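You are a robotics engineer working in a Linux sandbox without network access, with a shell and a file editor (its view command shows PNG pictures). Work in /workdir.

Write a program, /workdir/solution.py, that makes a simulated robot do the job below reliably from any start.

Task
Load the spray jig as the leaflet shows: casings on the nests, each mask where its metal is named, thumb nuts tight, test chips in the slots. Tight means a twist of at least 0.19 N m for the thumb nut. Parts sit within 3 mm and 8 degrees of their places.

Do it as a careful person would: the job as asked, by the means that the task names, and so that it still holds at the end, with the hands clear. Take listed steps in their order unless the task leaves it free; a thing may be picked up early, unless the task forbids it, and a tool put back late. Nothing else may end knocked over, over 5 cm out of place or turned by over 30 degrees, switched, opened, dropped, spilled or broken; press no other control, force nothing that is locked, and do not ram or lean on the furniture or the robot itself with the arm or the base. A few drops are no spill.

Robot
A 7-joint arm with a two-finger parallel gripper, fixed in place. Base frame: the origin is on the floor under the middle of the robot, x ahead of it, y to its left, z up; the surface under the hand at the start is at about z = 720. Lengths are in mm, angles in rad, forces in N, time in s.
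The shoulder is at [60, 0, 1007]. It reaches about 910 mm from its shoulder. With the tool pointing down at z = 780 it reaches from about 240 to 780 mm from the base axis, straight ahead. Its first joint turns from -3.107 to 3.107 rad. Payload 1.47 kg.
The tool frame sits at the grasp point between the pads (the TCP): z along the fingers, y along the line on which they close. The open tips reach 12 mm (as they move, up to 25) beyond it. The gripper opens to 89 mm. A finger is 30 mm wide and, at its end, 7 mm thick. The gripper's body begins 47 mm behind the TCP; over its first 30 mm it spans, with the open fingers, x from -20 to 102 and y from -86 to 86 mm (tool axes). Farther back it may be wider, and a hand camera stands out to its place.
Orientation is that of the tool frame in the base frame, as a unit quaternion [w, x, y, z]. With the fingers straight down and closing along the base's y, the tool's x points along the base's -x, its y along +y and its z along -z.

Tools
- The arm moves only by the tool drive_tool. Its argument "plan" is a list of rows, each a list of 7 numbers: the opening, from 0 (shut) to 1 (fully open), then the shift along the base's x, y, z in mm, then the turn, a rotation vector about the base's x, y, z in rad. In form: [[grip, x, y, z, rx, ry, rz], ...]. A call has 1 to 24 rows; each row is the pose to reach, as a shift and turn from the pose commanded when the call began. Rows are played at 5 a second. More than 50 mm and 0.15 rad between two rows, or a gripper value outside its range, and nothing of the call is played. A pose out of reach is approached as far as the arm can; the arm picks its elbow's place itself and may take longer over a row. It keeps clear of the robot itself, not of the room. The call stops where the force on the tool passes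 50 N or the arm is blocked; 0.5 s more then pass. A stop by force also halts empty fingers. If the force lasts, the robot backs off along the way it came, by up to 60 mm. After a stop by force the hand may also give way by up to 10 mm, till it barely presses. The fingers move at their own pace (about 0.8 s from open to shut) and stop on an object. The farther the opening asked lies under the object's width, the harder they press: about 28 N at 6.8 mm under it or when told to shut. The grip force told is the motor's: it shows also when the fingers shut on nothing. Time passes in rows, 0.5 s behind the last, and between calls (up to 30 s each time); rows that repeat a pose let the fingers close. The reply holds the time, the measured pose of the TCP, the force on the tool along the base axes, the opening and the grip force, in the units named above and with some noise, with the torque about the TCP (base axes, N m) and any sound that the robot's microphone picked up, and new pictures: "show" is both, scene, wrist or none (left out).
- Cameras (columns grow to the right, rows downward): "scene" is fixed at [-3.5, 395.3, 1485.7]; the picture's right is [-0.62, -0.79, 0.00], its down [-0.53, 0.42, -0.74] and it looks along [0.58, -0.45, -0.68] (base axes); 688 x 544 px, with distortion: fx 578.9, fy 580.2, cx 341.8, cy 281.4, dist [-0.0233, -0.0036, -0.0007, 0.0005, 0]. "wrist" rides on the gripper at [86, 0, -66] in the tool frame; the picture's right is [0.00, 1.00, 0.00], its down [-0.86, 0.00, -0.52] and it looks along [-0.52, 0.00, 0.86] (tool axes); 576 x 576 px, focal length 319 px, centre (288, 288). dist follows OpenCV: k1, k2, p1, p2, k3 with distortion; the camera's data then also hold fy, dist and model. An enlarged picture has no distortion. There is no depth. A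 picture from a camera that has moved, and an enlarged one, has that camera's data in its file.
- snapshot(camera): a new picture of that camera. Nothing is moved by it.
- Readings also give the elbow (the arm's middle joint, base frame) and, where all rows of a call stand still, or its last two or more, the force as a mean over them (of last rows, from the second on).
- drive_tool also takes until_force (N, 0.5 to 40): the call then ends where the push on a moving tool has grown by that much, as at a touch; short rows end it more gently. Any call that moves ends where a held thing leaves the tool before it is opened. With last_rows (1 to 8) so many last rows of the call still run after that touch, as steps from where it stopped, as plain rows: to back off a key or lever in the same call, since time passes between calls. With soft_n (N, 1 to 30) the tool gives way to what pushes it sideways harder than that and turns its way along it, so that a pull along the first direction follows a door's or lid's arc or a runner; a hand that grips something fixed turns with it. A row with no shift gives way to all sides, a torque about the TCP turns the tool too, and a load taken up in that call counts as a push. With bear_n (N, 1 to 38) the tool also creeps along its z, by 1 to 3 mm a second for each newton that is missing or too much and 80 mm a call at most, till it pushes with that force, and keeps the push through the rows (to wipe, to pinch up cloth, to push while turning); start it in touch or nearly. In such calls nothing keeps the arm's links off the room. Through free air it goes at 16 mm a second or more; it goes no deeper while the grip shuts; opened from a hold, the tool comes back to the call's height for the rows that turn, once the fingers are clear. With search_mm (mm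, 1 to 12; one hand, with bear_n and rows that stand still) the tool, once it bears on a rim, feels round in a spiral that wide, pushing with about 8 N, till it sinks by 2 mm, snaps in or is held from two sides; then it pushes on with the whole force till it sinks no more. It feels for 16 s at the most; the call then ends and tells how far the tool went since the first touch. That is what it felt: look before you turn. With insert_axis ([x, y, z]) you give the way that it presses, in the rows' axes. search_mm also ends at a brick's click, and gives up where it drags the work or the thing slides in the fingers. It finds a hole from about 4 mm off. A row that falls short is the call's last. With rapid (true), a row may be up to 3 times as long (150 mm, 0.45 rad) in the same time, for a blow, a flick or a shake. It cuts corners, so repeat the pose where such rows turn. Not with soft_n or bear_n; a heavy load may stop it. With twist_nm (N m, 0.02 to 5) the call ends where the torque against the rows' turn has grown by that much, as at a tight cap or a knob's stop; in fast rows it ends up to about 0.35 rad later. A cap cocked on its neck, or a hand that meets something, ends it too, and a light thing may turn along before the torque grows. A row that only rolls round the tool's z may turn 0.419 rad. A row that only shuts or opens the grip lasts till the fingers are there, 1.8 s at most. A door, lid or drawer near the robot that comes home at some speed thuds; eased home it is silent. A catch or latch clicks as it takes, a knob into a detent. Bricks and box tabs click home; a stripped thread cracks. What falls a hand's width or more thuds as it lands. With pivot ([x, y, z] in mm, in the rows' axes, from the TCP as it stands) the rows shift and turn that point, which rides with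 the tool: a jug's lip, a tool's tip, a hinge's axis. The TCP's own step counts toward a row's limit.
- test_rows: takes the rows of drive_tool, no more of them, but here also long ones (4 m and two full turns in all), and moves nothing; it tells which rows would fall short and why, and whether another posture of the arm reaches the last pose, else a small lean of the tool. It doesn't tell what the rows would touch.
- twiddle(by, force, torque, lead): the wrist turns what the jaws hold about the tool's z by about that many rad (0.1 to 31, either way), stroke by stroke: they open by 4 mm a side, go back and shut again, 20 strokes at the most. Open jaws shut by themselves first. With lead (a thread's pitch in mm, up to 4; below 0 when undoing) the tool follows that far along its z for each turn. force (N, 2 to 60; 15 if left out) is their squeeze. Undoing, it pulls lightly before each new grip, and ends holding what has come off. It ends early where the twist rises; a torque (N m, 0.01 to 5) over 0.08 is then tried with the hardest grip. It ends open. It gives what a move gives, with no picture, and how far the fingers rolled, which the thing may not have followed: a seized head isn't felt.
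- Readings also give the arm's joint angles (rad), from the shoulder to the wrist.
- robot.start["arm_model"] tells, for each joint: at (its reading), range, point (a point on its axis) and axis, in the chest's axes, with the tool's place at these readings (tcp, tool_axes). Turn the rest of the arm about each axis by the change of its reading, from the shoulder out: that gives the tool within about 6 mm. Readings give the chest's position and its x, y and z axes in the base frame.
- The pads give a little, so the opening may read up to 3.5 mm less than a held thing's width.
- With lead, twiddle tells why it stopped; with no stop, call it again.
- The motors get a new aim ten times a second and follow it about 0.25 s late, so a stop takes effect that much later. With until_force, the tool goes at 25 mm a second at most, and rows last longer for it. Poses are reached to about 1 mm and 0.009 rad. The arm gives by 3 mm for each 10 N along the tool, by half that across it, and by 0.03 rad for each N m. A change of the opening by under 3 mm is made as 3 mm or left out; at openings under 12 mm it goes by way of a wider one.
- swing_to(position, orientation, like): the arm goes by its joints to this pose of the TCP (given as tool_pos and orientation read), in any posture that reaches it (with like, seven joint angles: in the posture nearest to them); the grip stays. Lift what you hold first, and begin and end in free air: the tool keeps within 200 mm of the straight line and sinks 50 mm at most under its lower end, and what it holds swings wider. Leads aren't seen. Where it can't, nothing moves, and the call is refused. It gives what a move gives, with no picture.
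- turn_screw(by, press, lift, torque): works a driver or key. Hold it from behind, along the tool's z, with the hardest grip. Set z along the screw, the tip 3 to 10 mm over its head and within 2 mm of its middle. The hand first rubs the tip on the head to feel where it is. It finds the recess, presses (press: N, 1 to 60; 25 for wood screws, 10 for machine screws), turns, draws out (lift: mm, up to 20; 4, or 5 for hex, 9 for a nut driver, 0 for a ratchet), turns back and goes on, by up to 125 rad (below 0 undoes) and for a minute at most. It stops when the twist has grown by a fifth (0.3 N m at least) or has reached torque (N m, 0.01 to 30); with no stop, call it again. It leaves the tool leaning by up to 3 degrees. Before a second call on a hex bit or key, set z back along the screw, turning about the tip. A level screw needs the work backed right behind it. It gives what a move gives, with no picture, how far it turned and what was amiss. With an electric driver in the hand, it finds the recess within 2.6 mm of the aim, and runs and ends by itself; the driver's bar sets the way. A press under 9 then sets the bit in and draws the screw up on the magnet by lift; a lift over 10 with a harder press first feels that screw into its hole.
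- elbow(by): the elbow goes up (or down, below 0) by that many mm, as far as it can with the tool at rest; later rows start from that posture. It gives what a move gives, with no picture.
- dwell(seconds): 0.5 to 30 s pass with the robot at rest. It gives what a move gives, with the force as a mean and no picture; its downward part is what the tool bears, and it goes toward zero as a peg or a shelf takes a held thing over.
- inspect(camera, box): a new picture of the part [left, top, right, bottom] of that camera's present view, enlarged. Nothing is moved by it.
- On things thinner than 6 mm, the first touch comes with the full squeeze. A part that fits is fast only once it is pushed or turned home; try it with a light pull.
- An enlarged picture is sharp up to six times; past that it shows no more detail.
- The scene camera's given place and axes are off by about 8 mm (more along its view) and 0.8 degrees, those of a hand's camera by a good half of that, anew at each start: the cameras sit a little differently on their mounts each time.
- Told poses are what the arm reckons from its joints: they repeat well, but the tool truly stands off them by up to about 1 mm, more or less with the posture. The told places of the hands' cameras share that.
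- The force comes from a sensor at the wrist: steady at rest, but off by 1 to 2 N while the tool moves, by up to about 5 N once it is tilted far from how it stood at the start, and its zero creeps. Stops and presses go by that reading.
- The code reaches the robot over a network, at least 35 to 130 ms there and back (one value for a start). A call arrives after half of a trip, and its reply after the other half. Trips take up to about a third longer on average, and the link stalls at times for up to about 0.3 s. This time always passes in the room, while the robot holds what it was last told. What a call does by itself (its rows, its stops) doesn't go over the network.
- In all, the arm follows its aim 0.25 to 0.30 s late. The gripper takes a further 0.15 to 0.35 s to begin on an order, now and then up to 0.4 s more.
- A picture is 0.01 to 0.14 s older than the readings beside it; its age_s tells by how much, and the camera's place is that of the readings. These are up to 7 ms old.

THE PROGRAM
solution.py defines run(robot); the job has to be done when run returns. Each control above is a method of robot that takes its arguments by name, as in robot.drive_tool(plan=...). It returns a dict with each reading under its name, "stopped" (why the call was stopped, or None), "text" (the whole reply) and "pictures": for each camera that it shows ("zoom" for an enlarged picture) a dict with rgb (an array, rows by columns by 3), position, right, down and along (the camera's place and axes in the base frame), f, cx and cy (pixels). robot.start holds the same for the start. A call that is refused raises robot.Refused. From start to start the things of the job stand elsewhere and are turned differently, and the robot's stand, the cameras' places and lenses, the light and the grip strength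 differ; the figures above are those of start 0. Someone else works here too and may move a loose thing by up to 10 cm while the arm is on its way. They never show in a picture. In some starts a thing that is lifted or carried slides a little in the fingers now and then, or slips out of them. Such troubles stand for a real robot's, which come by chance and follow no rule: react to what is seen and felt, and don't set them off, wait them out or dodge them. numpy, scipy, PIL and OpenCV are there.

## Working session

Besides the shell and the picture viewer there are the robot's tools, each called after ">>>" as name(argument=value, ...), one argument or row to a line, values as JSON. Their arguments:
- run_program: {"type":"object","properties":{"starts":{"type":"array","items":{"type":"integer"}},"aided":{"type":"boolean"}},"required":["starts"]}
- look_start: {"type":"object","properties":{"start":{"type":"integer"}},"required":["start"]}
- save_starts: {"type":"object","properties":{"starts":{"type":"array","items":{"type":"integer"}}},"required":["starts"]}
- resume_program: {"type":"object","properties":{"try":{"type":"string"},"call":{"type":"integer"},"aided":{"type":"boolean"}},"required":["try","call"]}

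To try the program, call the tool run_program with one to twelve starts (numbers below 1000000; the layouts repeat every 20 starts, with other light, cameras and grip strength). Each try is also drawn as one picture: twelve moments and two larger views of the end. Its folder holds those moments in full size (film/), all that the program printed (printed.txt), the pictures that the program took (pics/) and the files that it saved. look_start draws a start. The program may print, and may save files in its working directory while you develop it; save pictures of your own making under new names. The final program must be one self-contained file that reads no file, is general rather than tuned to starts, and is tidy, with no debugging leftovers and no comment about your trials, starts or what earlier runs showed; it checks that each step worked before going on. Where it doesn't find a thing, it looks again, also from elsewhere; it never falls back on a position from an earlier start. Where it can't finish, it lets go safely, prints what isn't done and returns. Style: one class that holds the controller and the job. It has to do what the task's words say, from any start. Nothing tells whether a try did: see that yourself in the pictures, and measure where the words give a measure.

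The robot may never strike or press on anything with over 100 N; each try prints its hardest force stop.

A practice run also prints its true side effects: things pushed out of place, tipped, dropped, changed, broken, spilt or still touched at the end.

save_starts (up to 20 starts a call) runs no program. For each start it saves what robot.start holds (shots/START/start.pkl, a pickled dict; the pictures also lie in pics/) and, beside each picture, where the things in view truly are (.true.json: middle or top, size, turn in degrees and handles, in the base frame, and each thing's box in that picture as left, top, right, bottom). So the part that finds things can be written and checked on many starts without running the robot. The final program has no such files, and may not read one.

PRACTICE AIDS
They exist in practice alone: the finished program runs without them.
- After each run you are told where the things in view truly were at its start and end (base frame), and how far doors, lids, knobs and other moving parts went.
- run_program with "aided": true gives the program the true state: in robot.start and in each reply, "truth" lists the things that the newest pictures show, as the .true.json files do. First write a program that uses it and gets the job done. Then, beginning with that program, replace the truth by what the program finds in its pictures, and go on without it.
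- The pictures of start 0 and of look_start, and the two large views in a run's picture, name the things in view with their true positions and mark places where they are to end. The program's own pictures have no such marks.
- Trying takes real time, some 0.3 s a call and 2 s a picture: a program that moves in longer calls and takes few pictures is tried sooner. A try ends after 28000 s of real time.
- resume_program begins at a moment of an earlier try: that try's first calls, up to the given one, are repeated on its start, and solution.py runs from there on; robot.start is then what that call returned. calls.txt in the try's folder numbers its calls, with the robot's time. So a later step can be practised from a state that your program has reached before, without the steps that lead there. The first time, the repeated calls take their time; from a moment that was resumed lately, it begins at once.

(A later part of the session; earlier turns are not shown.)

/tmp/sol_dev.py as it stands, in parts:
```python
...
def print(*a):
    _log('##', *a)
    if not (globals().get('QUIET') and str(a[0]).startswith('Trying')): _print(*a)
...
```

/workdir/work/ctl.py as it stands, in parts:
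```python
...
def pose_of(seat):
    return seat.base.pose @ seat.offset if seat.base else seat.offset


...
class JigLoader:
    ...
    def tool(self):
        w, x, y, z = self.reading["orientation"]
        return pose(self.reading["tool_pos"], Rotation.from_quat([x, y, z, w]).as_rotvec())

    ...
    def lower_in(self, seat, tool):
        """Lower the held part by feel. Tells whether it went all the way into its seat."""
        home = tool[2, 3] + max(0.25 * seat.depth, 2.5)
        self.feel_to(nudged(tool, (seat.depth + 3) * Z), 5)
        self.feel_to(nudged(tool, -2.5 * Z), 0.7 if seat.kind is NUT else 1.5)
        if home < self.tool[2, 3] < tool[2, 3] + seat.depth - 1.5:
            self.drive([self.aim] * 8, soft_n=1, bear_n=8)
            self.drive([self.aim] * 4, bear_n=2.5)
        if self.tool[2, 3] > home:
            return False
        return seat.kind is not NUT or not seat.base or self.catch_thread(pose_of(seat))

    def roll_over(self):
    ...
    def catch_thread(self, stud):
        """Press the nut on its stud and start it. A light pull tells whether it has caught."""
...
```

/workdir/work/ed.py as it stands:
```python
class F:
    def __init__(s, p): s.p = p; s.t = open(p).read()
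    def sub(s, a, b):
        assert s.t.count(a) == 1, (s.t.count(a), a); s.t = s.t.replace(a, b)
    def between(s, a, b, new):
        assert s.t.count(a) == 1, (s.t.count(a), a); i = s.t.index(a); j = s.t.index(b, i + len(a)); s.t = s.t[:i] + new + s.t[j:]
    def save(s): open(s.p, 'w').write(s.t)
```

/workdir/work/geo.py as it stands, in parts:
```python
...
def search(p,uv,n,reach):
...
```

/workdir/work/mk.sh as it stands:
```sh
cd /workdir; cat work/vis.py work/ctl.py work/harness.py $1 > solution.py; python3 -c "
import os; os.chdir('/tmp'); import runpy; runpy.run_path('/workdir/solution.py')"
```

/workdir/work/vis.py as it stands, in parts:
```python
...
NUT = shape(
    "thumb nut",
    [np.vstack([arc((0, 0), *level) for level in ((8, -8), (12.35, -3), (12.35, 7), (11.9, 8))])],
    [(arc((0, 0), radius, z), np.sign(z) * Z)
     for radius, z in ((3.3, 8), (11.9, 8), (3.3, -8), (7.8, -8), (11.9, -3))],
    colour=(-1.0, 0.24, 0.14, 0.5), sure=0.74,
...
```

View /workdir/work/v.png

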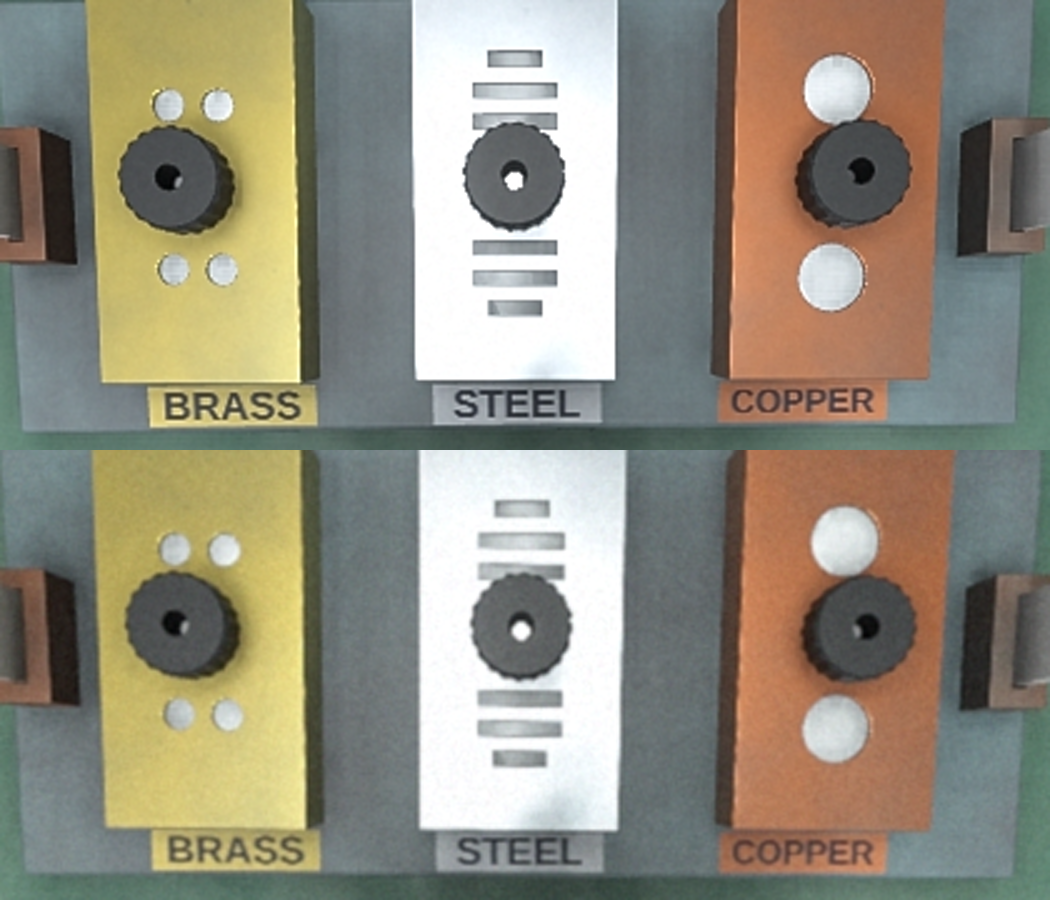

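>>> run_program(
  starts=[60,61,62,63,64,65,66,67,68,69,70,71],
)

```text
start 60: the program ran to its end; ended at 1089 s after 417 calls; force stops 0; side effects: none; picture: runs/046_start60/film.png
truly, at the start (base frame, mm): white casing middle [725.0, 290.0, 735.0], turned -82.0 degrees; white casing middle [725.0, 220.0, 735.0], turned -100.0 degrees; white casing middle [655.0, 290.0, 735.0], turned -87.0 degrees; white casing middle [655.0, 220.0, 735.0], turned 82.0 degrees; white casing middle [585.0, 290.0, 735.0], turned 95.0 degrees; white casing middle [585.0, 220.0, 735.0], turned 86.0 degrees; brass spray mask middle [665.0, -402.0, 739.0], turned -88.0 degrees; steel spray mask middle [665.0, -487.0, 739.0], turned -92.0 degrees; copper spray mask middle [665.0, -317.0, 739.0], turned -89.0 degrees; test chip middle [510.0, 280.0, 751.0], turned -90.0 degrees; test chip middle [510.0, 230.0, 751.0], turned -90.0 degrees; thumb nut middle [540.0, -315.0, 736.0], turned -90.0 degrees; thumb nut middle [540.0, -377.0, 736.0], turned -90.0 degrees; thumb nut middle [540.0, -439.0, 736.0], turned -90.0 degrees; spray jig middle [625.0, -105.0, 747.0], turned -90.0 degrees; spray jig board middle [625.0, -95.0, 733.0], turned -90.0 degrees
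truly, at the end (base frame, mm): white casing middle [657.0, -105.0, 750.0], turned -90.0 degrees; white casing middle [657.0, -190.0, 750.0], turned -91.0 degrees; white casing middle [657.0, -20.0, 750.0], turned -89.0 degrees; white casing middle [601.0, -20.0, 750.0], turned 90.0 degrees; white casing middle [602.0, -105.0, 750.0], turned 90.0 degrees; white casing middle [602.0, -190.0, 750.0], turned 90.0 degrees; brass spray mask middle [629.0, -20.0, 749.0], turned -91.0 degrees; steel spray mask middle [630.0, -105.0, 749.0], turned -90.0 degrees; copper spray mask middle [630.0, -190.0, 749.0], turned -90.0 degrees; test chip middle [630.0, 32.0, 760.0], turned 0.0 degrees; test chip middle [630.0, -242.0, 760.0], turned 180.0 degrees; thumb nut middle [630.0, -190.0, 768.0], turned -167.0 degrees; thumb nut middle [629.0, -105.0, 768.0], turned -161.0 degrees; thumb nut middle [629.0, -20.0, 768.0], turned -139.0 degrees; spray jig middle [624.0, -105.0, 747.0], turned -90.0 degrees; spray jig board middle [625.0, -95.0, 733.0], turned -90.0 degrees
The jig is loaded.

start 61: the program ran to its end; ended at 1094 s after 426 calls; force stops 0; side effects: none; picture: runs/046_start61/film.png
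truly, at the start (base frame, mm): white casing middle [725.0, 290.0, 735.0], turned -82.0 degrees; white casing middle [725.0, 220.0, 735.0], turned -100.0 degrees; white casing middle [655.0, 290.0, 735.0], turned -87.0 degrees; white casing middle [655.0, 220.0, 735.0], turned 82.0 degrees; white casing middle [585.0, 290.0, 735.0], turned 95.0 degrees; white casing middle [585.0, 220.0, 735.0], turned 86.0 degrees; brass spray mask middle [665.0, -402.0, 739.0], turned -88.0 degrees; steel spray mask middle [665.0, -487.0, 739.0], turned -92.0 degrees; copper spray mask middle [665.0, -317.0, 739.0], turned -89.0 degrees; test chip middle [510.0, 280.0, 751.0], turned -90.0 degrees; test chip middle [510.0, 230.0, 751.0], turned -90.0 degrees; thumb nut middle [540.0, -315.0, 736.0], turned -90.0 degrees; thumb nut middle [540.0, -377.0, 736.0], turned -90.0 degrees; thumb nut middle [540.0, -439.0, 736.0], turned -90.0 degrees
truly, at the end (base frame, mm): white casing middle [658.0, -105.0, 750.0], turned -90.0 degrees; white casing middle [658.0, -20.0, 750.0], turned -90.0 degrees; white casing middle [658.0, -190.0, 750.0], turned -90.0 degrees; white casing middle [602.0, -20.0, 750.0], turned 90.0 degrees; white casing middle [602.0, -105.0, 750.0], turned 89.0 degrees; white casing middle [602.0, -190.0, 750.0], turned 90.0 degrees; brass spray mask middle [630.0, -20.0, 749.0], turned -91.0 degrees; steel spray mask middle [630.0, -105.0, 749.0], turned -91.0 degrees; copper spray mask middle [630.0, -190.0, 749.0], turned -90.0 degrees; test chip middle [630.0, 32.0, 760.0], turned 0.0 degrees; test chip middle [630.0, -243.0, 760.0], turned 180.0 degrees; thumb nut middle [630.0, -190.0, 768.0], turned -174.0 degrees; thumb nut middle [630.0, -105.0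, 768.0], turned -159.0 degrees; thumb nut middle [630.0, -20.0, 768.0], turned -150.0 degrees; spray jig middle [625.0, -105.0, 747.0], turned -90.0 degrees; spray jig board middle [625.0, -95.0, 733.0], turned -90.0 degrees
The jig is loaded.

start 62: the program ran to its end; ended at 1132 s after 440 calls; force stops 0; side effects: none; picture: runs/046_start62/film.png
truly, at the start (base frame, mm): white casing middle [725.0, 290.0, 735.0], turned -82.0 degrees; white casing middle [725.0, 220.0, 735.0], turned -100.0 degrees; white casing middle [655.0, 290.0, 735.0], turned -87.0 degrees; white casing middle [655.0, 220.0, 735.0], turned 82.0 degrees; white casing middle [585.0, 290.0, 735.0], turned 95.0 degrees; white casing middle [585.0, 220.0, 735.0], turned 86.0 degrees; brass spray mask middle [665.0, -402.0, 739.0], turned -88.0 degrees; steel spray mask middle [665.0, -487.0, 739.0], turned -92.0 degrees; copper spray mask middle [665.0, -317.0, 739.0], turned -89.0 degrees; test chip middle [510.0, 280.0, 751.0], turned -90.0 degrees; test chip middle [510.0, 230.0, 751.0], turned -90.0 degrees; thumb nut middle [540.0, -315.0, 736.0], turned -90.0 degrees; thumb nut middle [540.0, -377.0, 736.0], turned -90.0 degrees; thumb nut middle [540.0, -439.0, 736.0], turned -90.0 degrees; spray jig middle [625.0, -105.0, 747.0], turned -90.0 degrees; spray jig board middle [625.0, -95.0, 733.0], turned -90.0 degrees
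truly, at the end (base frame, mm): white casing middle [658.0, -105.0, 750.0], turned -90.0 degrees; white casing middle [658.0, -21.0, 750.0], turned -90.0 degrees; white casing middle [658.0, -190.0, 750.0], turned -90.0 degrees; white casing middle [602.0, -20.0, 750.0], turned 90.0 degrees; white casing middle [602.0, -105.0, 750.0], turned 90.0 degrees; white casing middle [602.0, -190.0, 750.0], turned 91.0 degrees; brass spray mask middle [630.0, -20.0, 749.0], turned -91.0 degrees; steel spray mask middle [630.0, -105.0, 749.0], turned -91.0 degrees; copper spray mask middle [630.0, -190.0, 749.0], turned -90.0 degrees; test chip middle [630.0, 32.0, 760.0], turned 0.0 degrees; test chip middle [631.0, -243.0, 760.0], turned -180.0 degrees; thumb nut middle [630.0, -190.0, 768.0], turned -148.0 degrees; thumb nut middle [630.0, -105.0, 768.0], turned -158.0 degrees; thumb nut middle [630.0, -20.0, 768.0], turned -156.0 degrees; spray jig middle [625.0, -105.0, 747.0], turned -90.0 degrees; spray jig board middle [625.0, -95.0, 733.0], turned -90.0 degrees
The jig is loaded.

start 63: the program ran to its end; ended at 1137 s after 435 calls; force stops 0; side effects: none; picture: runs/046_start63/film.png
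truly, at the start (base frame, mm): white casing middle [725.0, 290.0, 735.0], turned -82.0 degrees; white casing middle [725.0, 220.0, 735.0], turned -100.0 degrees; white casing middle [655.0, 290.0, 735.0], turned -87.0 degrees; white casing middle [655.0, 220.0, 735.0], turned 82.0 degrees; white casing middle [585.0, 290.0, 735.0], turned 95.0 degrees; white casing middle [585.0, 220.0, 735.0], turned 86.0 degrees; brass spray mask middle [665.0, -402.0, 739.0], turned -88.0 degrees; steel spray mask middle [665.0, -487.0, 739.0], turned -92.0 degrees; copper spray mask middle [665.0, -317.0, 739.0], turned -89.0 degrees; test chip middle [510.0, 280.0, 751.0], turned -90.0 degrees; test chip middle [510.0, 230.0, 751.0], turned -90.0 degrees; thumb nut middle [540.0, -315.0, 736.0], turned -90.0 degrees; thumb nut middle [540.0, -377.0, 736.0], turned -90.0 degrees; thumb nut middle [540.0, -439.0, 736.0], turned -90.0 degrees; spray jig middle [625.0, -105.0, 747.0], turned -90.0 degrees; spray jig board middle [625.0, -95.0, 733.0], turned -90.0 degrees
truly, at the end (base frame, mm): white casing middle [658.0, -105.0, 750.0], turned -90.0 degrees; white casing middle [658.0, -20.0, 750.0], turned -91.0 degrees; white casing middle [657.0, -190.0, 750.0], turned -90.0 degrees; white casing middle [602.0, -20.0, 750.0], turned 90.0 degrees; white casing middle [602.0, -105.0, 750.0], turned 90.0 degrees; white casing middle [602.0, -190.0, 750.0], turned 90.0 degrees; brass spray mask middle [630.0, -20.0, 749.0], turned -91.0 degrees; steel spray mask middle [630.0, -105.0, 749.0], turned -91.0 degrees; copper spray mask middle [630.0, -190.0, 749.0], turned -90.0 degrees; test chip middle [629.0, 32.0, 760.0], turned 0.0 degrees; test chip middle [630.0,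 -242.0, 760.0], turned 180.0 degrees; thumb nut middle [630.0, -190.0, 768.0], turned -149.0 degrees; thumb nut middle [630.0, -105.0, 768.0], turned -132.0 degrees; thumb nut middle [630.0, -20.0, 768.0], turned -132.0 degrees; spray jig middle [625.0, -105.0, 747.0], turned -90.0 degrees; spray jig board middle [625.0, -95.0, 733.0], turned -90.0 degrees
The jig is loaded.

start 64: the program ran to its end; ended at 1110 s after 416 calls; force stops 0; side effects: none; picture: runs/046_start64/film.png
truly, at the start (base frame, mm): white casing middle [725.0, 290.0, 735.0], turned -82.0 degrees; white casing middle [725.0, 220.0, 735.0], turned -100.0 degrees; white casing middle [655.0, 290.0, 735.0], turned -87.0 degrees; white casing middle [655.0, 220.0, 735.0], turned 82.0 degrees; white casing middle [585.0, 290.0, 735.0], turned 95.0 degrees; white casing middle [585.0, 220.0, 735.0], turned 86.0 degrees; brass spray mask middle [665.0, -402.0, 739.0], turned -88.0 degrees; steel spray mask middle [665.0, -487.0, 739.0], turned -92.0 degrees; copper spray mask middle [665.0, -317.0, 739.0], turned -89.0 degrees; test chip middle [510.0, 280.0, 751.0], turned -90.0 degrees; test chip middle [510.0, 230.0, 751.0], turned -90.0 degrees; thumb nut middle [540.0, -315.0, 736.0], turned -90.0 degrees; thumb nut middle [540.0, -377.0, 736.0], turned -90.0 degrees; thumb nut middle [540.0, -439.0, 736.0], turned -90.0 degrees; spray jig middle [625.0, -105.0, 747.0], turned -90.0 degrees; spray jig board middle [625.0, -95.0, 733.0], turned -90.0 degrees
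truly, at the end (base frame, mm): white casing middle [658.0, -105.0, 750.0], turned -90.0 degrees; white casing middle [658.0, -20.0, 750.0], turned -89.0 degrees; white casing middle [658.0, -190.0, 750.0], turned -90.0 degrees; white casing middle [603.0, -20.0, 750.0], turned 90.0 degrees; white casing middle [602.0, -105.0, 750.0], turned 90.0 degrees; white casing middle [602.0, -190.0, 750.0], turned 90.0 degrees; brass spray mask middle [631.0, -20.0, 749.0], turned -90.0 degrees; steel spray mask middle [631.0, -105.0, 749.0], turned -90.0 degrees; copper spray mask middle [630.0, -191.0, 749.0], turned -90.0 degrees; test chip middle [630.0, 32.0, 760.0], turned -1.0 degrees; test chip middle [630.0, -242.0, 760.0], turned 180.0 degrees; thumb nut middle [630.0, -190.0, 768.0], turned -156.0 degrees; thumb nut middle [630.0, -105.0, 768.0], turned -144.0 degrees; thumb nut middle [630.0, -20.0, 768.0], turned 164.0 degrees; spray jig middle [625.0, -105.0, 747.0], turned -90.0 degrees; spray jig board middle [625.0, -95.0, 733.0], turned -90.0 degrees
The jig is loaded.

start 65: the program ran to its end; ended at 1220 s after 495 calls; force stops 0; side effects: none; picture: runs/046_start65/film.png
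truly, at the start (base frame, mm): white casing middle [725.0, 290.0, 735.0], turned -82.0 degrees; white casing middle [725.0, 220.0, 735.0], turned -100.0 degrees; white casing middle [655.0, 290.0, 735.0], turned -87.0 degrees; white casing middle [655.0, 220.0, 735.0], turned 82.0 degrees; white casing middle [585.0, 290.0, 735.0], turned 95.0 degrees; white casing middle [585.0, 220.0, 735.0], turned 86.0 degrees; brass spray mask middle [665.0, -402.0, 739.0], turned -88.0 degrees; steel spray mask middle [665.0, -487.0, 739.0], turned -92.0 degrees; copper spray mask middle [665.0, -317.0, 739.0], turned -89.0 degrees; test chip middle [510.0, 280.0, 751.0], turned -90.0 degrees; test chip middle [510.0, 230.0, 751.0], turned -90.0 degrees; thumb nut middle [540.0, -315.0, 736.0], turned -90.0 degrees; thumb nut middle [540.0, -377.0, 736.0], turned -90.0 degrees; thumb nut middle [540.0, -439.0, 736.0], turned -90.0 degrees; spray jig middle [625.0, -105.0, 747.0], turned -90.0 degrees; spray jig board middle [625.0, -95.0, 733.0], turned -90.0 degrees
truly, at the end (base frame, mm): white casing middle [658.0, -105.0, 750.0], turned -91.0 degrees; white casing middle [658.0, -20.0, 750.0], turned -90.0 degrees; white casing middle [657.0, -190.0, 750.0], turned -90.0 degrees; white casing middle [602.0, -20.0, 750.0], turned 90.0 degrees; white casing middle [602.0, -105.0, 750.0], turned 90.0 degrees; white casing middle [602.0, -190.0, 750.0], turned 90.0 degrees; brass spray mask middle [630.0, -20.0, 749.0], turned -91.0 degrees; steel spray mask middle [630.0, -105.0, 749.0], turned -90.0 degrees; copper spray mask middle [630.0, -190.0, 749.0], turned -90.0 degrees; test chip middle [630.0, 32.0, 760.0], turned 0.0 degrees; test chip middle [630.0,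 -242.0, 760.0], turned 180.0 degrees; thumb nut middle [630.0, -190.0, 768.0], turned -155.0 degrees; thumb nut middle [630.0, -105.0, 768.0], turned -136.0 degrees; thumb nut middle [630.0, -20.0, 768.0], turned -138.0 degrees; spray jig middle [625.0, -105.0, 747.0], turned -90.0 degrees; spray jig board middle [625.0, -95.0, 733.0], turned -90.0 degrees
Trying again: the casing slipped out of the fingers
Trying again: the copper mask slipped out of the fingers
Trying again: the copper mask was set down to be gripped anew
The jig is loaded.

start 66: the program ran to its end; ended at 1231 s after 511 calls; force stops 0; side effects: none; picture: runs/046_start66/film.png
truly, at the start (base frame, mm): white casing middle [725.0, 290.0, 735.0], turned -82.0 degrees; white casing middle [725.0, 220.0, 735.0], turned -100.0 degrees; white casing middle [655.0, 290.0, 735.0], turned -87.0 degrees; white casing middle [655.0, 220.0, 735.0], turned 82.0 degrees; white casing middle [585.0, 290.0, 735.0], turned 95.0 degrees; white casing middle [585.0, 220.0, 735.0], turned 86.0 degrees; brass spray mask middle [665.0, -402.0, 739.0], turned -88.0 degrees; steel spray mask middle [665.0, -487.0, 739.0], turned -92.0 degrees; copper spray mask middle [665.0, -317.0, 739.0], turned -89.0 degrees; test chip middle [510.0, 280.0, 751.0], turned -90.0 degrees; test chip middle [510.0, 230.0, 751.0], turned -90.0 degrees; thumb nut middle [540.0, -315.0, 736.0], turned -90.0 degrees; thumb nut middle [540.0, -377.0, 736.0], turned -90.0 degrees; thumb nut middle [540.0, -439.0, 736.0], turned -90.0 degrees
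truly, at the end (base frame, mm): white casing middle [658.0, -105.0, 750.0], turned -90.0 degrees; white casing middle [658.0, -190.0, 750.0], turned -91.0 degrees; white casing middle [658.0, -20.0, 750.0], turned -90.0 degrees; white casing middle [602.0, -20.0, 750.0], turned 90.0 degrees; white casing middle [602.0, -105.0, 750.0], turned 89.0 degrees; white casing middle [602.0, -190.0, 750.0], turned 90.0 degrees; brass spray mask middle [630.0, -20.0, 749.0], turned -91.0 degrees; steel spray mask middle [630.0, -105.0, 749.0], turned -91.0 degrees; copper spray mask middle [630.0, -190.0, 749.0], turned -91.0 degrees; test chip middle [630.0, 32.0, 760.0], turned 0.0 degrees; test chip middle [630.0, -241.0, 760.0], turned 0.0 degrees; thumb nut middle [630.0, -190.0, 768.0], turned -150.0 degrees; thumb nut middle [630.0, -105.0, 768.0], turned -144.0 degrees; thumb nut middle [630.0, -20.0, 768.0], turned -133.0 degrees; spray jig middle [625.0, -105.0, 747.0], turned -90.0 degrees; spray jig board middle [625.0, -95.0, 733.0], turned -90.0 degrees
Trying again: the casing slipped out of the fingers
Trying again: the test chip slipped out of the fingers
Trying again: the arm fell short of a pose
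Trying again: the test chip does not sit right
The jig is loaded.

start 67: the program ran to its end; ended at 1155 s after 450 calls; force stops 0; side effects: none; picture: runs/046_start67/film.png
truly, at the start (base frame, mm): white casing middle [725.0, 290.0, 735.0], turned -82.0 degrees; white casing middle [725.0, 220.0, 735.0], turned -100.0 degrees; white casing middle [655.0, 290.0, 735.0], turned -87.0 degrees; white casing middle [655.0, 220.0, 735.0], turned 82.0 degrees; white casing middle [585.0, 290.0, 735.0], turned 95.0 degrees; white casing middle [585.0, 220.0, 735.0], turned 86.0 degrees; brass spray mask middle [665.0, -402.0, 739.0], turned -88.0 degrees; steel spray mask middle [665.0, -487.0, 739.0], turned -92.0 degrees; copper spray mask middle [665.0, -317.0, 739.0], turned -89.0 degrees; test chip middle [510.0, 280.0, 751.0], turned -90.0 degrees; test chip middle [510.0, 230.0, 751.0], turned -90.0 degrees; thumb nut middle [540.0, -315.0, 736.0], turned -90.0 degrees; thumb nut middle [540.0, -377.0, 736.0], turned -90.0 degrees; thumb nut middle [540.0, -439.0, 736.0], turned -90.0 degrees; spray jig middle [625.0, -105.0, 747.0], turned -90.0 degrees; spray jig board middle [625.0, -95.0, 733.0], turned -90.0 degrees
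truly, at the end (base frame, mm): white casing middle [658.0, -105.0, 750.0], turned -90.0 degrees; white casing middle [658.0, -20.0, 750.0], turned -90.0 degrees; white casing middle [657.0, -190.0, 750.0], turned -90.0 degrees; white casing middle [602.0, -20.0, 750.0], turned 90.0 degrees; white casing middle [602.0, -105.0, 750.0], turned 90.0 degrees; white casing middle [602.0, -190.0, 750.0], turned 90.0 degrees; brass spray mask middle [630.0, -20.0, 749.0], turned -91.0 degrees; steel spray mask middle [630.0, -105.0, 749.0], turned -91.0 degrees; copper spray mask middle [630.0, -190.0, 749.0], turned -90.0 degrees; test chip middle [631.0, 32.0, 760.0], turned 0.0 degrees; test chip middle [629.0, -241.0, 760.0], turned 180.0 degrees; thumb nut middle [630.0, -190.0, 768.0], turned -158.0 degrees; thumb nut middle [630.0, -105.0, 768.0], turned -161.0 degrees; thumb nut middle [630.0, -20.0, 768.0], turned -139.0 degrees; spray jig middle [625.0, -105.0, 747.0], turned -90.0 degrees; spray jig board middle [625.0, -95.0, 733.0], turned -90.0 degrees
Trying again: the test chip slipped out of the fingers
The jig is loaded.

start 68: the program ran to its end; ended at 1071 s after 409 calls; force stops 0; side effects: none; picture: runs/046_start68/film.png
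truly, at the start (base frame, mm): white casing middle [725.0, 290.0, 735.0], turned -82.0 degrees; white casing middle [725.0, 220.0, 735.0], turned -100.0 degrees; white casing middle [655.0, 290.0, 735.0], turned -87.0 degrees; white casing middle [655.0, 220.0, 735.0], turned 82.0 degrees; white casing middle [585.0, 290.0, 735.0], turned 95.0 degrees; white casing middle [585.0, 220.0, 735.0], turned 86.0 degrees; brass spray mask middle [665.0, -402.0, 739.0], turned -88.0 degrees; steel spray mask middle [665.0, -487.0, 739.0], turned -92.0 degrees; copper spray mask middle [665.0, -317.0, 739.0], turned -89.0 degrees; test chip middle [510.0, 280.0, 751.0], turned -90.0 degrees; test chip middle [510.0, 230.0, 751.0], turned -90.0 degrees; thumb nut middle [540.0, -315.0, 736.0], turned -90.0 degrees; thumb nut middle [540.0, -377.0, 736.0], turned -90.0 degrees; thumb nut middle [540.0, -439.0, 736.0], turned -90.0 degrees; spray jig middle [625.0, -105.0, 747.0], turned -90.0 degrees; spray jig board middle [625.0, -95.0, 733.0], turned -90.0 degrees
truly, at the end (base frame, mm): white casing middle [658.0, -105.0, 750.0], turned -90.0 degrees; white casing middle [658.0, -190.0, 750.0], turned -91.0 degrees; white casing middle [658.0, -20.0, 750.0], turned -89.0 degrees; white casing middle [602.0, -20.0, 750.0], turned 89.0 degrees; white casing middle [602.0, -105.0, 750.0], turned 90.0 degrees; white casing middle [603.0, -190.0, 750.0], turned 90.0 degrees; brass spray mask middle [630.0, -20.0, 749.0], turned -91.0 degrees; steel spray mask middle [630.0, -105.0, 749.0], turned -91.0 degrees; copper spray mask middle [630.0, -190.0, 749.0], turned -90.0 degrees; test chip middle [629.0, 32.0, 760.0], turned 0.0 degrees; test chip middle [630.0,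 -242.0, 760.0], turned 180.0 degrees; thumb nut middle [630.0, -190.0, 768.0], turned -154.0 degrees; thumb nut middle [630.0, -105.0, 768.0], turned -158.0 degrees; thumb nut middle [630.0, -20.0, 768.0], turned -144.0 degrees; spray jig middle [625.0, -105.0, 747.0], turned -90.0 degrees; spray jig board middle [625.0, -95.0, 733.0], turned -90.0 degrees
The jig is loaded.

start 69: the program ran to its end; ended at 1221 s after 544 calls; force stops 0; side effects: none; picture: runs/046_start69/film.png
truly, at the start (base frame, mm): white casing middle [725.0, 290.0, 735.0], turned -82.0 degrees; white casing middle [725.0, 220.0, 735.0], turned -100.0 degrees; white casing middle [655.0, 290.0, 735.0], turned -87.0 degrees; white casing middle [655.0, 220.0, 735.0], turned 82.0 degrees; white casing middle [585.0, 290.0, 735.0], turned 95.0 degrees; white casing middle [585.0, 220.0, 735.0], turned 86.0 degrees; brass spray mask middle [665.0, -402.0, 739.0], turned -88.0 degrees; steel spray mask middle [665.0, -487.0, 739.0], turned -92.0 degrees; copper spray mask middle [665.0, -317.0, 739.0], turned -89.0 degrees; test chip middle [510.0, 280.0, 751.0], turned -90.0 degrees; test chip middle [510.0, 230.0, 751.0], turned -90.0 degrees; thumb nut middle [540.0, -315.0, 736.0], turned -90.0 degrees; thumb nut middle [540.0, -377.0, 736.0], turned -90.0 degrees; thumb nut middle [540.0, -439.0, 736.0], turned -90.0 degrees; spray jig board middle [625.0, -95.0, 733.0], turned -90.0 degrees; spray jig middle [625.0, -105.0, 747.0], turned -90.0 degrees
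truly, at the end (base frame, mm): white casing middle [658.0, -105.0, 750.0], turned -90.0 degrees; white casing middle [658.0, -20.0, 750.0], turned -90.0 degrees; white casing middle [657.0, -190.0, 750.0], turned -90.0 degrees; white casing middle [602.0, -20.0, 750.0], turned 90.0 degrees; white casing middle [602.0, -105.0, 750.0], turned 90.0 degrees; white casing middle [602.0, -189.0, 750.0], turned 90.0 degrees; brass spray mask middle [630.0, -20.0, 749.0], turned -91.0 degrees; steel spray mask middle [630.0, -105.0, 749.0], turned -91.0 degrees; copper spray mask middle [630.0, -190.0, 749.0], turned -90.0 degrees; test chip middle [631.0, 33.0, 760.0], turned 0.0 degrees; test chip middle [630.0, -241.0, 760.0], turned 180.0 degrees; thumb nut middle [630.0, -190.0, 768.0], turned -143.0 degrees; thumb nut middle [630.0, -105.0, 768.0], turned -165.0 degrees; thumb nut middle [630.0, -20.0, 768.0], turned -130.0 degrees; spray jig middle [625.0, -105.0, 747.0], turned -90.0 degrees; spray jig board middle [625.0, -95.0, 733.0], turned -90.0 degrees
Trying again: the thumb nut does not go into its place
The jig is loaded.

start 70: the program ran to its end; ended at 1104 s after 439 calls; force stops 0; side effects: none; picture: runs/046_start70/film.png
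truly, at the start (base frame, mm): white casing middle [725.0, 290.0, 735.0], turned -82.0 degrees; white casing middle [725.0, 220.0, 735.0], turned -100.0 degrees; white casing middle [655.0, 290.0, 735.0], turned -87.0 degrees; white casing middle [655.0, 220.0, 735.0], turned 82.0 degrees; white casing middle [585.0, 290.0, 735.0], turned 95.0 degrees; white casing middle [585.0, 220.0, 735.0], turned 86.0 degrees; brass spray mask middle [665.0, -402.0, 739.0], turned -88.0 degrees; steel spray mask middle [665.0, -487.0, 739.0], turned -92.0 degrees; copper spray mask middle [665.0, -317.0, 739.0], turned -89.0 degrees; test chip middle [510.0, 280.0, 751.0], turned -90.0 degrees; test chip middle [510.0, 230.0, 751.0], turned -90.0 degrees; thumb nut middle [540.0, -315.0, 736.0], turned -90.0 degrees; thumb nut middle [540.0, -377.0, 736.0], turned -90.0 degrees; thumb nut middle [540.0, -439.0, 736.0], turned -90.0 degrees; spray jig middle [625.0, -105.0, 747.0], turned -90.0 degrees; spray jig board middle [625.0, -95.0, 733.0], turned -90.0 degrees
truly, at the end (base frame, mm): white casing middle [658.0, -105.0, 750.0], turned -90.0 degrees; white casing middle [658.0, -20.0, 750.0], turned -90.0 degrees; white casing middle [658.0, -190.0, 750.0], turned -90.0 degrees; white casing middle [602.0, -20.0, 750.0], turned 90.0 degrees; white casing middle [602.0, -105.0, 750.0], turned 90.0 degrees; white casing middle [602.0, -190.0, 750.0], turned 90.0 degrees; brass spray mask middle [630.0, -20.0, 749.0], turned -91.0 degrees; steel spray mask middle [630.0, -105.0, 749.0], turned -91.0 degrees; copper spray mask middle [630.0, -190.0, 749.0], turned -91.0 degrees; test chip middle [630.0, 32.0, 760.0], turned 0.0 degrees; test chip middle [630.0,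 -242.0, 760.0], turned 180.0 degrees; thumb nut middle [630.0, -190.0, 768.0], turned -153.0 degrees; thumb nut middle [630.0, -105.0, 768.0], turned 179.0 degrees; thumb nut middle [630.0, -20.0, 768.0], turned -145.0 degrees; spray jig middle [625.0, -105.0, 747.0], turned -90.0 degrees; spray jig board middle [625.0, -95.0, 733.0], turned -90.0 degrees
Trying again: the casing is not as it was
The jig is loaded.

start 71: the program ran to its end; ended at 1125 s after 453 calls; force stops 0; side effects: none; picture: runs/046_start71/film.png
truly, at the start (base frame, mm): white casing middle [725.0, 290.0, 735.0], turned -82.0 degrees; white casing middle [725.0, 220.0, 735.0], turned -100.0 degrees; white casing middle [655.0, 290.0, 735.0], turned -87.0 degrees; white casing middle [655.0, 220.0, 735.0], turned 82.0 degrees; white casing middle [585.0, 290.0, 735.0], turned 95.0 degrees; white casing middle [585.0, 220.0, 735.0], turned 86.0 degrees; brass spray mask middle [665.0, -402.0, 739.0], turned -88.0 degrees; steel spray mask middle [665.0, -487.0, 739.0], turned -92.0 degrees; copper spray mask middle [665.0, -317.0, 739.0], turned -89.0 degrees; test chip middle [510.0, 280.0, 751.0], turned -90.0 degrees; test chip middle [510.0, 230.0, 751.0], turned -90.0 degrees; thumb nut middle [540.0, -315.0, 736.0], turned -90.0 degrees; thumb nut middle [540.0, -377.0, 736.0], turned -90.0 degrees; thumb nut middle [540.0, -439.0, 736.0], turned -90.0 degrees; spray jig middle [625.0, -105.0, 747.0], turned -90.0 degrees; spray jig board middle [625.0, -95.0, 733.0], turned -90.0 degrees
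truly, at the end (base frame, mm): white casing middle [658.0, -106.0, 750.0], turned -91.0 degrees; white casing middle [658.0, -20.0, 750.0], turned -90.0 degrees; white casing middle [658.0, -190.0, 750.0], turned -89.0 degrees; white casing middle [602.0, -20.0, 750.0], turned 90.0 degrees; white casing middle [602.0, -105.0, 750.0], turned 90.0 degrees; white casing middle [602.0, -190.0, 750.0], turned 89.0 degrees; brass spray mask middle [630.0, -20.0, 749.0], turned -91.0 degrees; steel spray mask middle [630.0, -105.0, 749.0], turned -91.0 degrees; copper spray mask middle [630.0, -190.0, 749.0], turned -91.0 degrees; test chip middle [630.0, 32.0, 760.0], turned 0.0 degrees; test chip middle [630.0, -243.0, 760.0], turned 180.0 degrees; thumb nut middle [630.0, -190.0, 768.0], turned -158.0 degrees; thumb nut middle [630.0, -105.0, 768.0], turned -136.0 degrees; thumb nut middle [630.0, -20.0, 768.0], turned -170.0 degrees; spray jig middle [625.0, -105.0, 747.0], turned -90.0 degrees; spray jig board middle [625.0, -95.0, 733.0], turned -90.0 degrees
The jig is loaded.
```

```bash
cd /workdir; grep -n "chip slipped" -A32 runs/046_start66/log.txt | grep -v "sits True" | sed 's/  */ /g' | cut -c1-200; echo; grep -n "does not go into" -B42 -A8 runs/046_start69/log.txt | grep -v "feel_to" | sed 's/  */ /g' | cut -c1-150 | head -48
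```

```text
181:## Trying again: the test chip slipped out of the fingers
182-@ 400 recover
183-1068/409 follow [-1.38 0.95 0.57 0. 0. 0.25] [0.83 0.88]
184-1068/409 identify test chip [ 546. -229. 737.] [ 534.1 -175.5 730.2 91.2 -0.5 -156.9] [0.99]
185-1068/409 laid_to_rest [ 533.9 -175.3 728.8 90. -0. -157. ] [0.95 0.99]
186-1068/409 search_near test chip True (array([ 533.9, -175.3, 728.8, 90. , -0. , -157. ]), False)
187-1075/411 follow [ 1.31 -0.86 -0.39 0. 0. -0.2 ] [0.96 0.96]
194-1075/411 check_jig [-0.311, 0.003, 0.098, 2.463, 0.372, 0.248, -0.553]
195-@ 411 transfer
196-1075/411 plan test chip [ 533.9 -175.3 728.8 90. -0. -157. ] -> [ 630.2 -242.5 759.3 0. 0. -179.8] stop 0 24 [ 0. 0. 12.] in [-7.7 0. 38.1] head/lean [(-1.17, 1.2), (-1.57, -0.37)]
197-1080/414 see_again [ 0.7 -0.91 0. 0. 0. 0.18] [1. 1.]
198-1085/417 feel_to [-0.34 0.58 4.67] [-0.7, 0.8, 0.8]
199-1088/419 pick op 24.2 22.1 err [-0.54 0. 0.89 -0. -0.09 -0.1 ]
200-1095/423 drive SHORT [-12.39 34.18 0.03 -22.27 -1.24 5.44] [-0.634, 1.319, 0.565, 0.496, 2.569, -1.389, -2.037] [-0.1, -0.8, 0.3] clock: 1095.0 | tool_pos: [554.2, -293.6, 795.5] | orientation: [0
201-1096/424 drive SHORT [-12.89 34.58 0.33 -21.95 -1.09 5.56] [-0.623, 1.346, 0.578, 0.447, 2.56, -1.414, -2.051] [0.1, -0.6, 0.4] clock: 1095.8 | tool_pos: [553.7, -293.2, 795.8] | orientation: [0.0
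202-## Trying again: the arm fell short of a pose
203-@ 424 recover
204-1102/428 drive SHORT [-18.71 12.33 -0.26 -65.53 -36.81 162.35] [-0.527, 1.351, 0.344, 0.49, 2.543, -1.55, -0.827] [-0.2, -0.7, -0.5] clock: 1102.1 | tool_pos: [503.1, -295.6, 795.0] | orientation:
205-1103/429 drive SHORT [-18.61 12.23 -0.16 -65.62 -36.35 161.97] [-0.525, 1.36, 0.347, 0.471, 2.539, -1.559, -0.826] [-0.2, -0.7, -0.5] clock: 1102.9 | tool_pos: [503.2, -295.7, 795.1] | orientation
206-1106/430 feel_to [ 0. 0.2 12.05] [-0.1, -0.7, -0.3]
207-1108/432 set_aside [ 498.7 -297.9 743.2 40.4 0. 118.2]
208-1114/436 drive SHORT [ -2.35 0.45 -95.11 -0.2 -0.33 -0.03] [-0.539, 1.267, 0.422, 0.457, 2.484, -1.669, -0.843] [-0.4, -0.6, -0.2] clock: 1113.5 | tool_pos: [500.5, -294.5, 862.2] | orientation: [
209-1117/437 swing [-0.539, 1.267, 0.422, 0.457, 2.484, -1.669, -0.843] -> [-0.335, -0.058, 0.112, 2.175, 0.113, 0.731, -0.297]
210-1129/443 follow [-1.24 1.24 0.14 0. 0. 0.26] [0.7 0.71]
211-1129/443 identify test chip [ 499. -298. 737.] [ 505.4 -293.7 730.6 -88.5 0.5 -62. ] [0.98]
212-1129/443 laid_to_rest [ 505. -293.6 728.8 -90. 0. -61.7] [0.95 0.98]
213-1129/443 search_near test chip True (array([ 505. , -293.6, 728.8, -90. , 0. , -61.7]), False)

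123-573/287 see_again [-0.19 0.65 0. 0. 0. 1.68] [0.94 0.94]
124-590/298 pick op 25.9 24.7 err [-0.03 0. 0.42 0.03 0.11 0.03]
125-599/306 see_in_hand [ 0.02 -0.03 -1.41 -1.55 0.59 1.93] [0.99 0.99 0.99 0.99 0.93 0.99]
126-599/307 follow [-0.92 1.32 -0.56 0. 0. -0.18] [0.82 0.82]
128-604/310 lower_in False [0.26 0.03 2.84] [0.2, -0.4, 0.9]
129-605/312 see_in_hand [-0. 0.01 0.01 0.08 0.02 2.88] [0.99 0.98 0.99 0.99 0.92 0.98]
130-605/313 follow [-0.12 -0.07 -0.06 0. 0. -0.07] [0.82 0.82]
132-609/316 lower_in False [ 0.16 -0.05 2.69] [0.5, 0.0, 0.5]
133-610/318 see_in_hand [ 0. -0.01 -0.01 0.12 0.07 2.49] [0.99 0.99 0.98 0.99 0.99 0.98]
134-610/319 follow [ 0.11 0.35 -0.27 0. 0. 0.02] [0.81 0.81]
136-615/322 lower_in False [-0.07 0.11 2.77] [0.4, -0.1, 0.9]
137-616/324 see_in_hand [-0. 0.01 0.01 -0.04 -0.03 1.69] [0.99 0.99 0.98 0.99 0.99 0.97]
138-616/325 follow [-0.37 0.73 -0.25 0. 0. 0.01] [0.76 0.76]
140-620/328 lower_in False [ 0.29 -0.26 3.11] [0.1, -0.3, 0.9]
141-621/330 see_in_hand [ 0.01 0. -0.01 -0. 0.16 0.46] [0.99 0.99 1. 0.99 0.99 0.98]
142-621/331 follow [ 0.08 -0.44 -0.05 0. 0. 0.05] [0.72 0.72]
144-625/334 lower_in False [ 0.66 -0.1 3.27] [0.2, 0.0, 0.5]
145-626/336 see_in_hand [-0. -0. 0.01 0.03 -0.13 -0.3 ] [0.99 0.99 0.99 0.99 1. 0.98]
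146-626/337 follow [ 0.09 -0.03 -0.06 0. 0. -0. ] [0.74 0.76]
148-630/340 lower_in False [-0.19 0.1 3.23] [-0.1, 0.2, 0.1]
149-632/342 see_in_hand [-0. -0.01 -0. 0.1 -0.04 -0.18] [0.99 0.99 0.99 0.99 0.99 0.97]
150-632/343 follow [-0.07 0.18 0.14 0. 0. -0.1 ] [0.69 0.7 ]
152-636/346 lower_in False [-0.2 -0.29 3.08] [0.6, 0.2, 0.3]
153-637/348 see_in_hand [ 0. 0.01 -0. -0.05 0.01 0.17] [0.99 0.99 0.99 0.99 0.99 0.96]
154-637/349 follow [-0.26 -0.32 -0.13 0. 0. -0. ] [0.75 0.75]
156-641/352 lower_in False [ 0.24 -0.09 3.41] [0.3, 0.1, 0.5]
157-642/354 see_in_hand [ 0. 0.01 0. -0.01 0.02 0.07] [0.99 0.99 0.99 0.99 0.99 0.98]
158-642/355 follow [ 0.28 0.03 0.32 0. 0. -0.01] [0.71 0.71]
160-646/358 lower_in False [-0.32 -0.99 3.59] [0.2, -0.5, -0.3]
161-647/360 see_in_hand [ 0. -0.01 0.14 -0.02 0.07 -0.85] [0.99 0.99 0.99 0.99 0.99 0.98]
162-647/361 follow [-0.33 0.28 0.01 0. 0. 0.03] [0.75 0.76]
164-651/364 lower_in False [0.74 0.28 3.34] [0.4, 0.1, 0.6]
165:## Trying again: the thumb nut does not go into its place
166-@ 365 recover
168-664/373 set_aside [624.6 132.6 736.2 0.1 0.2 30.3]
169-678/382 follow [ 2.91 -2.61 0.14 0. 0. 0.46] [0.81 0.81]
170-678/382 identify thumb nut [625. 133. 737.] [623.5 132.6 735.8 2. -0.3 107. ] [0.95 0.94 0.64]
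171-678/382 laid_to_rest [623.7 132.6 735.4 0. -0. 108.3] [0.94 0.95]
172-678/382 search_near thumb nut True (array([623.7, 132.6, 735.4, 0. , -0. , 108.3]), False)
173-684/384 follow [-0.15 1. 1.02 0. 0. -0.28] [0.89 0.89]
```

```bash
cd /workdir && python3 - <<'E'
import re,glob,numpy as np
from collections import defaultdict
D=defaultdict(list)
for f in sorted(glob.glob('runs/04[256]_*/log.txt')):
    kind=None; last=None
    for l in open(f):
        m=re.search(r' plan (casing|\w+ mask|thumb nut|test chip).*stop (\d)',l)
        if m: kind=m[1].split()[-1] if m[2]=='0' else None
        if ' feel_to ' in l: last=[float(x) for x in re.findall(r'-?\d+\.?\d*',l.split('feel_to')[1])][2]
        if 'catch_thread' in l: D['catch '+l.split()[2]].append(0)
        m=re.search(r'lower_in (\w+) \[(.*?)\]',l)
        if m and kind: D[kind+' '+m[1]].append(float(m[2].split()[2]))
for k,v in sorted(D.items()): print(k,len(v),np.percentile(v,[0,5,50,95,100]).round(1))
E
grep -E "see_in_hand|follow|lower_in|feel_to|catch|pick" runs/046_start69/log.txt | sed 's/  */ /g' | awk -F/ '$1>690 && $1<760' | cut -c1-130
```

```text
casing False 1 [10.2 10.2 10.2 10.2 10.2]
casing True 192 [-0.2  0.4  0.9  1.7  2.3]
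catch False 3 [0. 0. 0. 0. 0.]
catch True 96 [0. 0. 0. 0. 0.]
chip False 8 [12.9 13.  13.3 13.8 14. ]
chip True 64 [-0.9  0.   0.5  0.9  1.2]
mask True 96 [-1.5 -0.3  0.1  2.1  3.7]
nut False 13 [0.4 0.6 3.1 3.5 3.6]
nut True 96 [-2.8 -1.5 -0.5  1.   1.6]
704/398 pick op 25.3 24.3 err [ 0.14 0. -0.18 -0.12 0.11 -0.13]
709/402 see_in_hand [-0. -0.04 -0.32 -0.96 -0.09 -1.76] [0.99 0.99 1. 1. 0.99 0.99]
709/403 follow [-0.02 -0.68 0.35 0. 0. -0.12] [0.72 0.72]
714/406 feel_to [0.25 0.23 2.68] [0.5, 0.2, -0.1]
720/409 feel_to [ 0. 0. -5.] [1.3, 0.1, -0.2]
720/409 catch_thread True [ -0.28 -0.41 21.3 -163.61 72.82 0. ] [1.3, 0.1, -0.2]
720/409 lower_in True [-0.15 0.03 -0.02] [1.3, 0.1, -0.2]
```

```bash
cd /workdir && cp work/vis.py work/vis_046.py; cp work/ctl.py work/ctl_046.py; cat > /tmp/e2.py <<'E'
import sys; sys.path.insert(0,'work')
from ed import F
f=F('work/ctl.py')
f.sub('''        if self.tool[2, 3] > home:
            return False
        return seat.kind is not NUT or not seat.base or self.catch_thread(pose_of(seat))
''','''        if seat.kind is NUT and seat.base:
            # A nut sinks too little onto its stud for the height to tell; the thread has to.
            return self.tool[2, 3] < home + 2.5 and self.catch_thread(pose_of(seat))
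        return self.tool[2, 3] < home
''')
f.save()
E
python3 /tmp/e2.py; (cat work/h_drop.py; echo "WHAT='chip'; DROPS=3; QUIET=1; SEED=7; LIMIT=24") > work/_x.py; sh work/mk.sh work/_x.py
```

```text
(no output)
```

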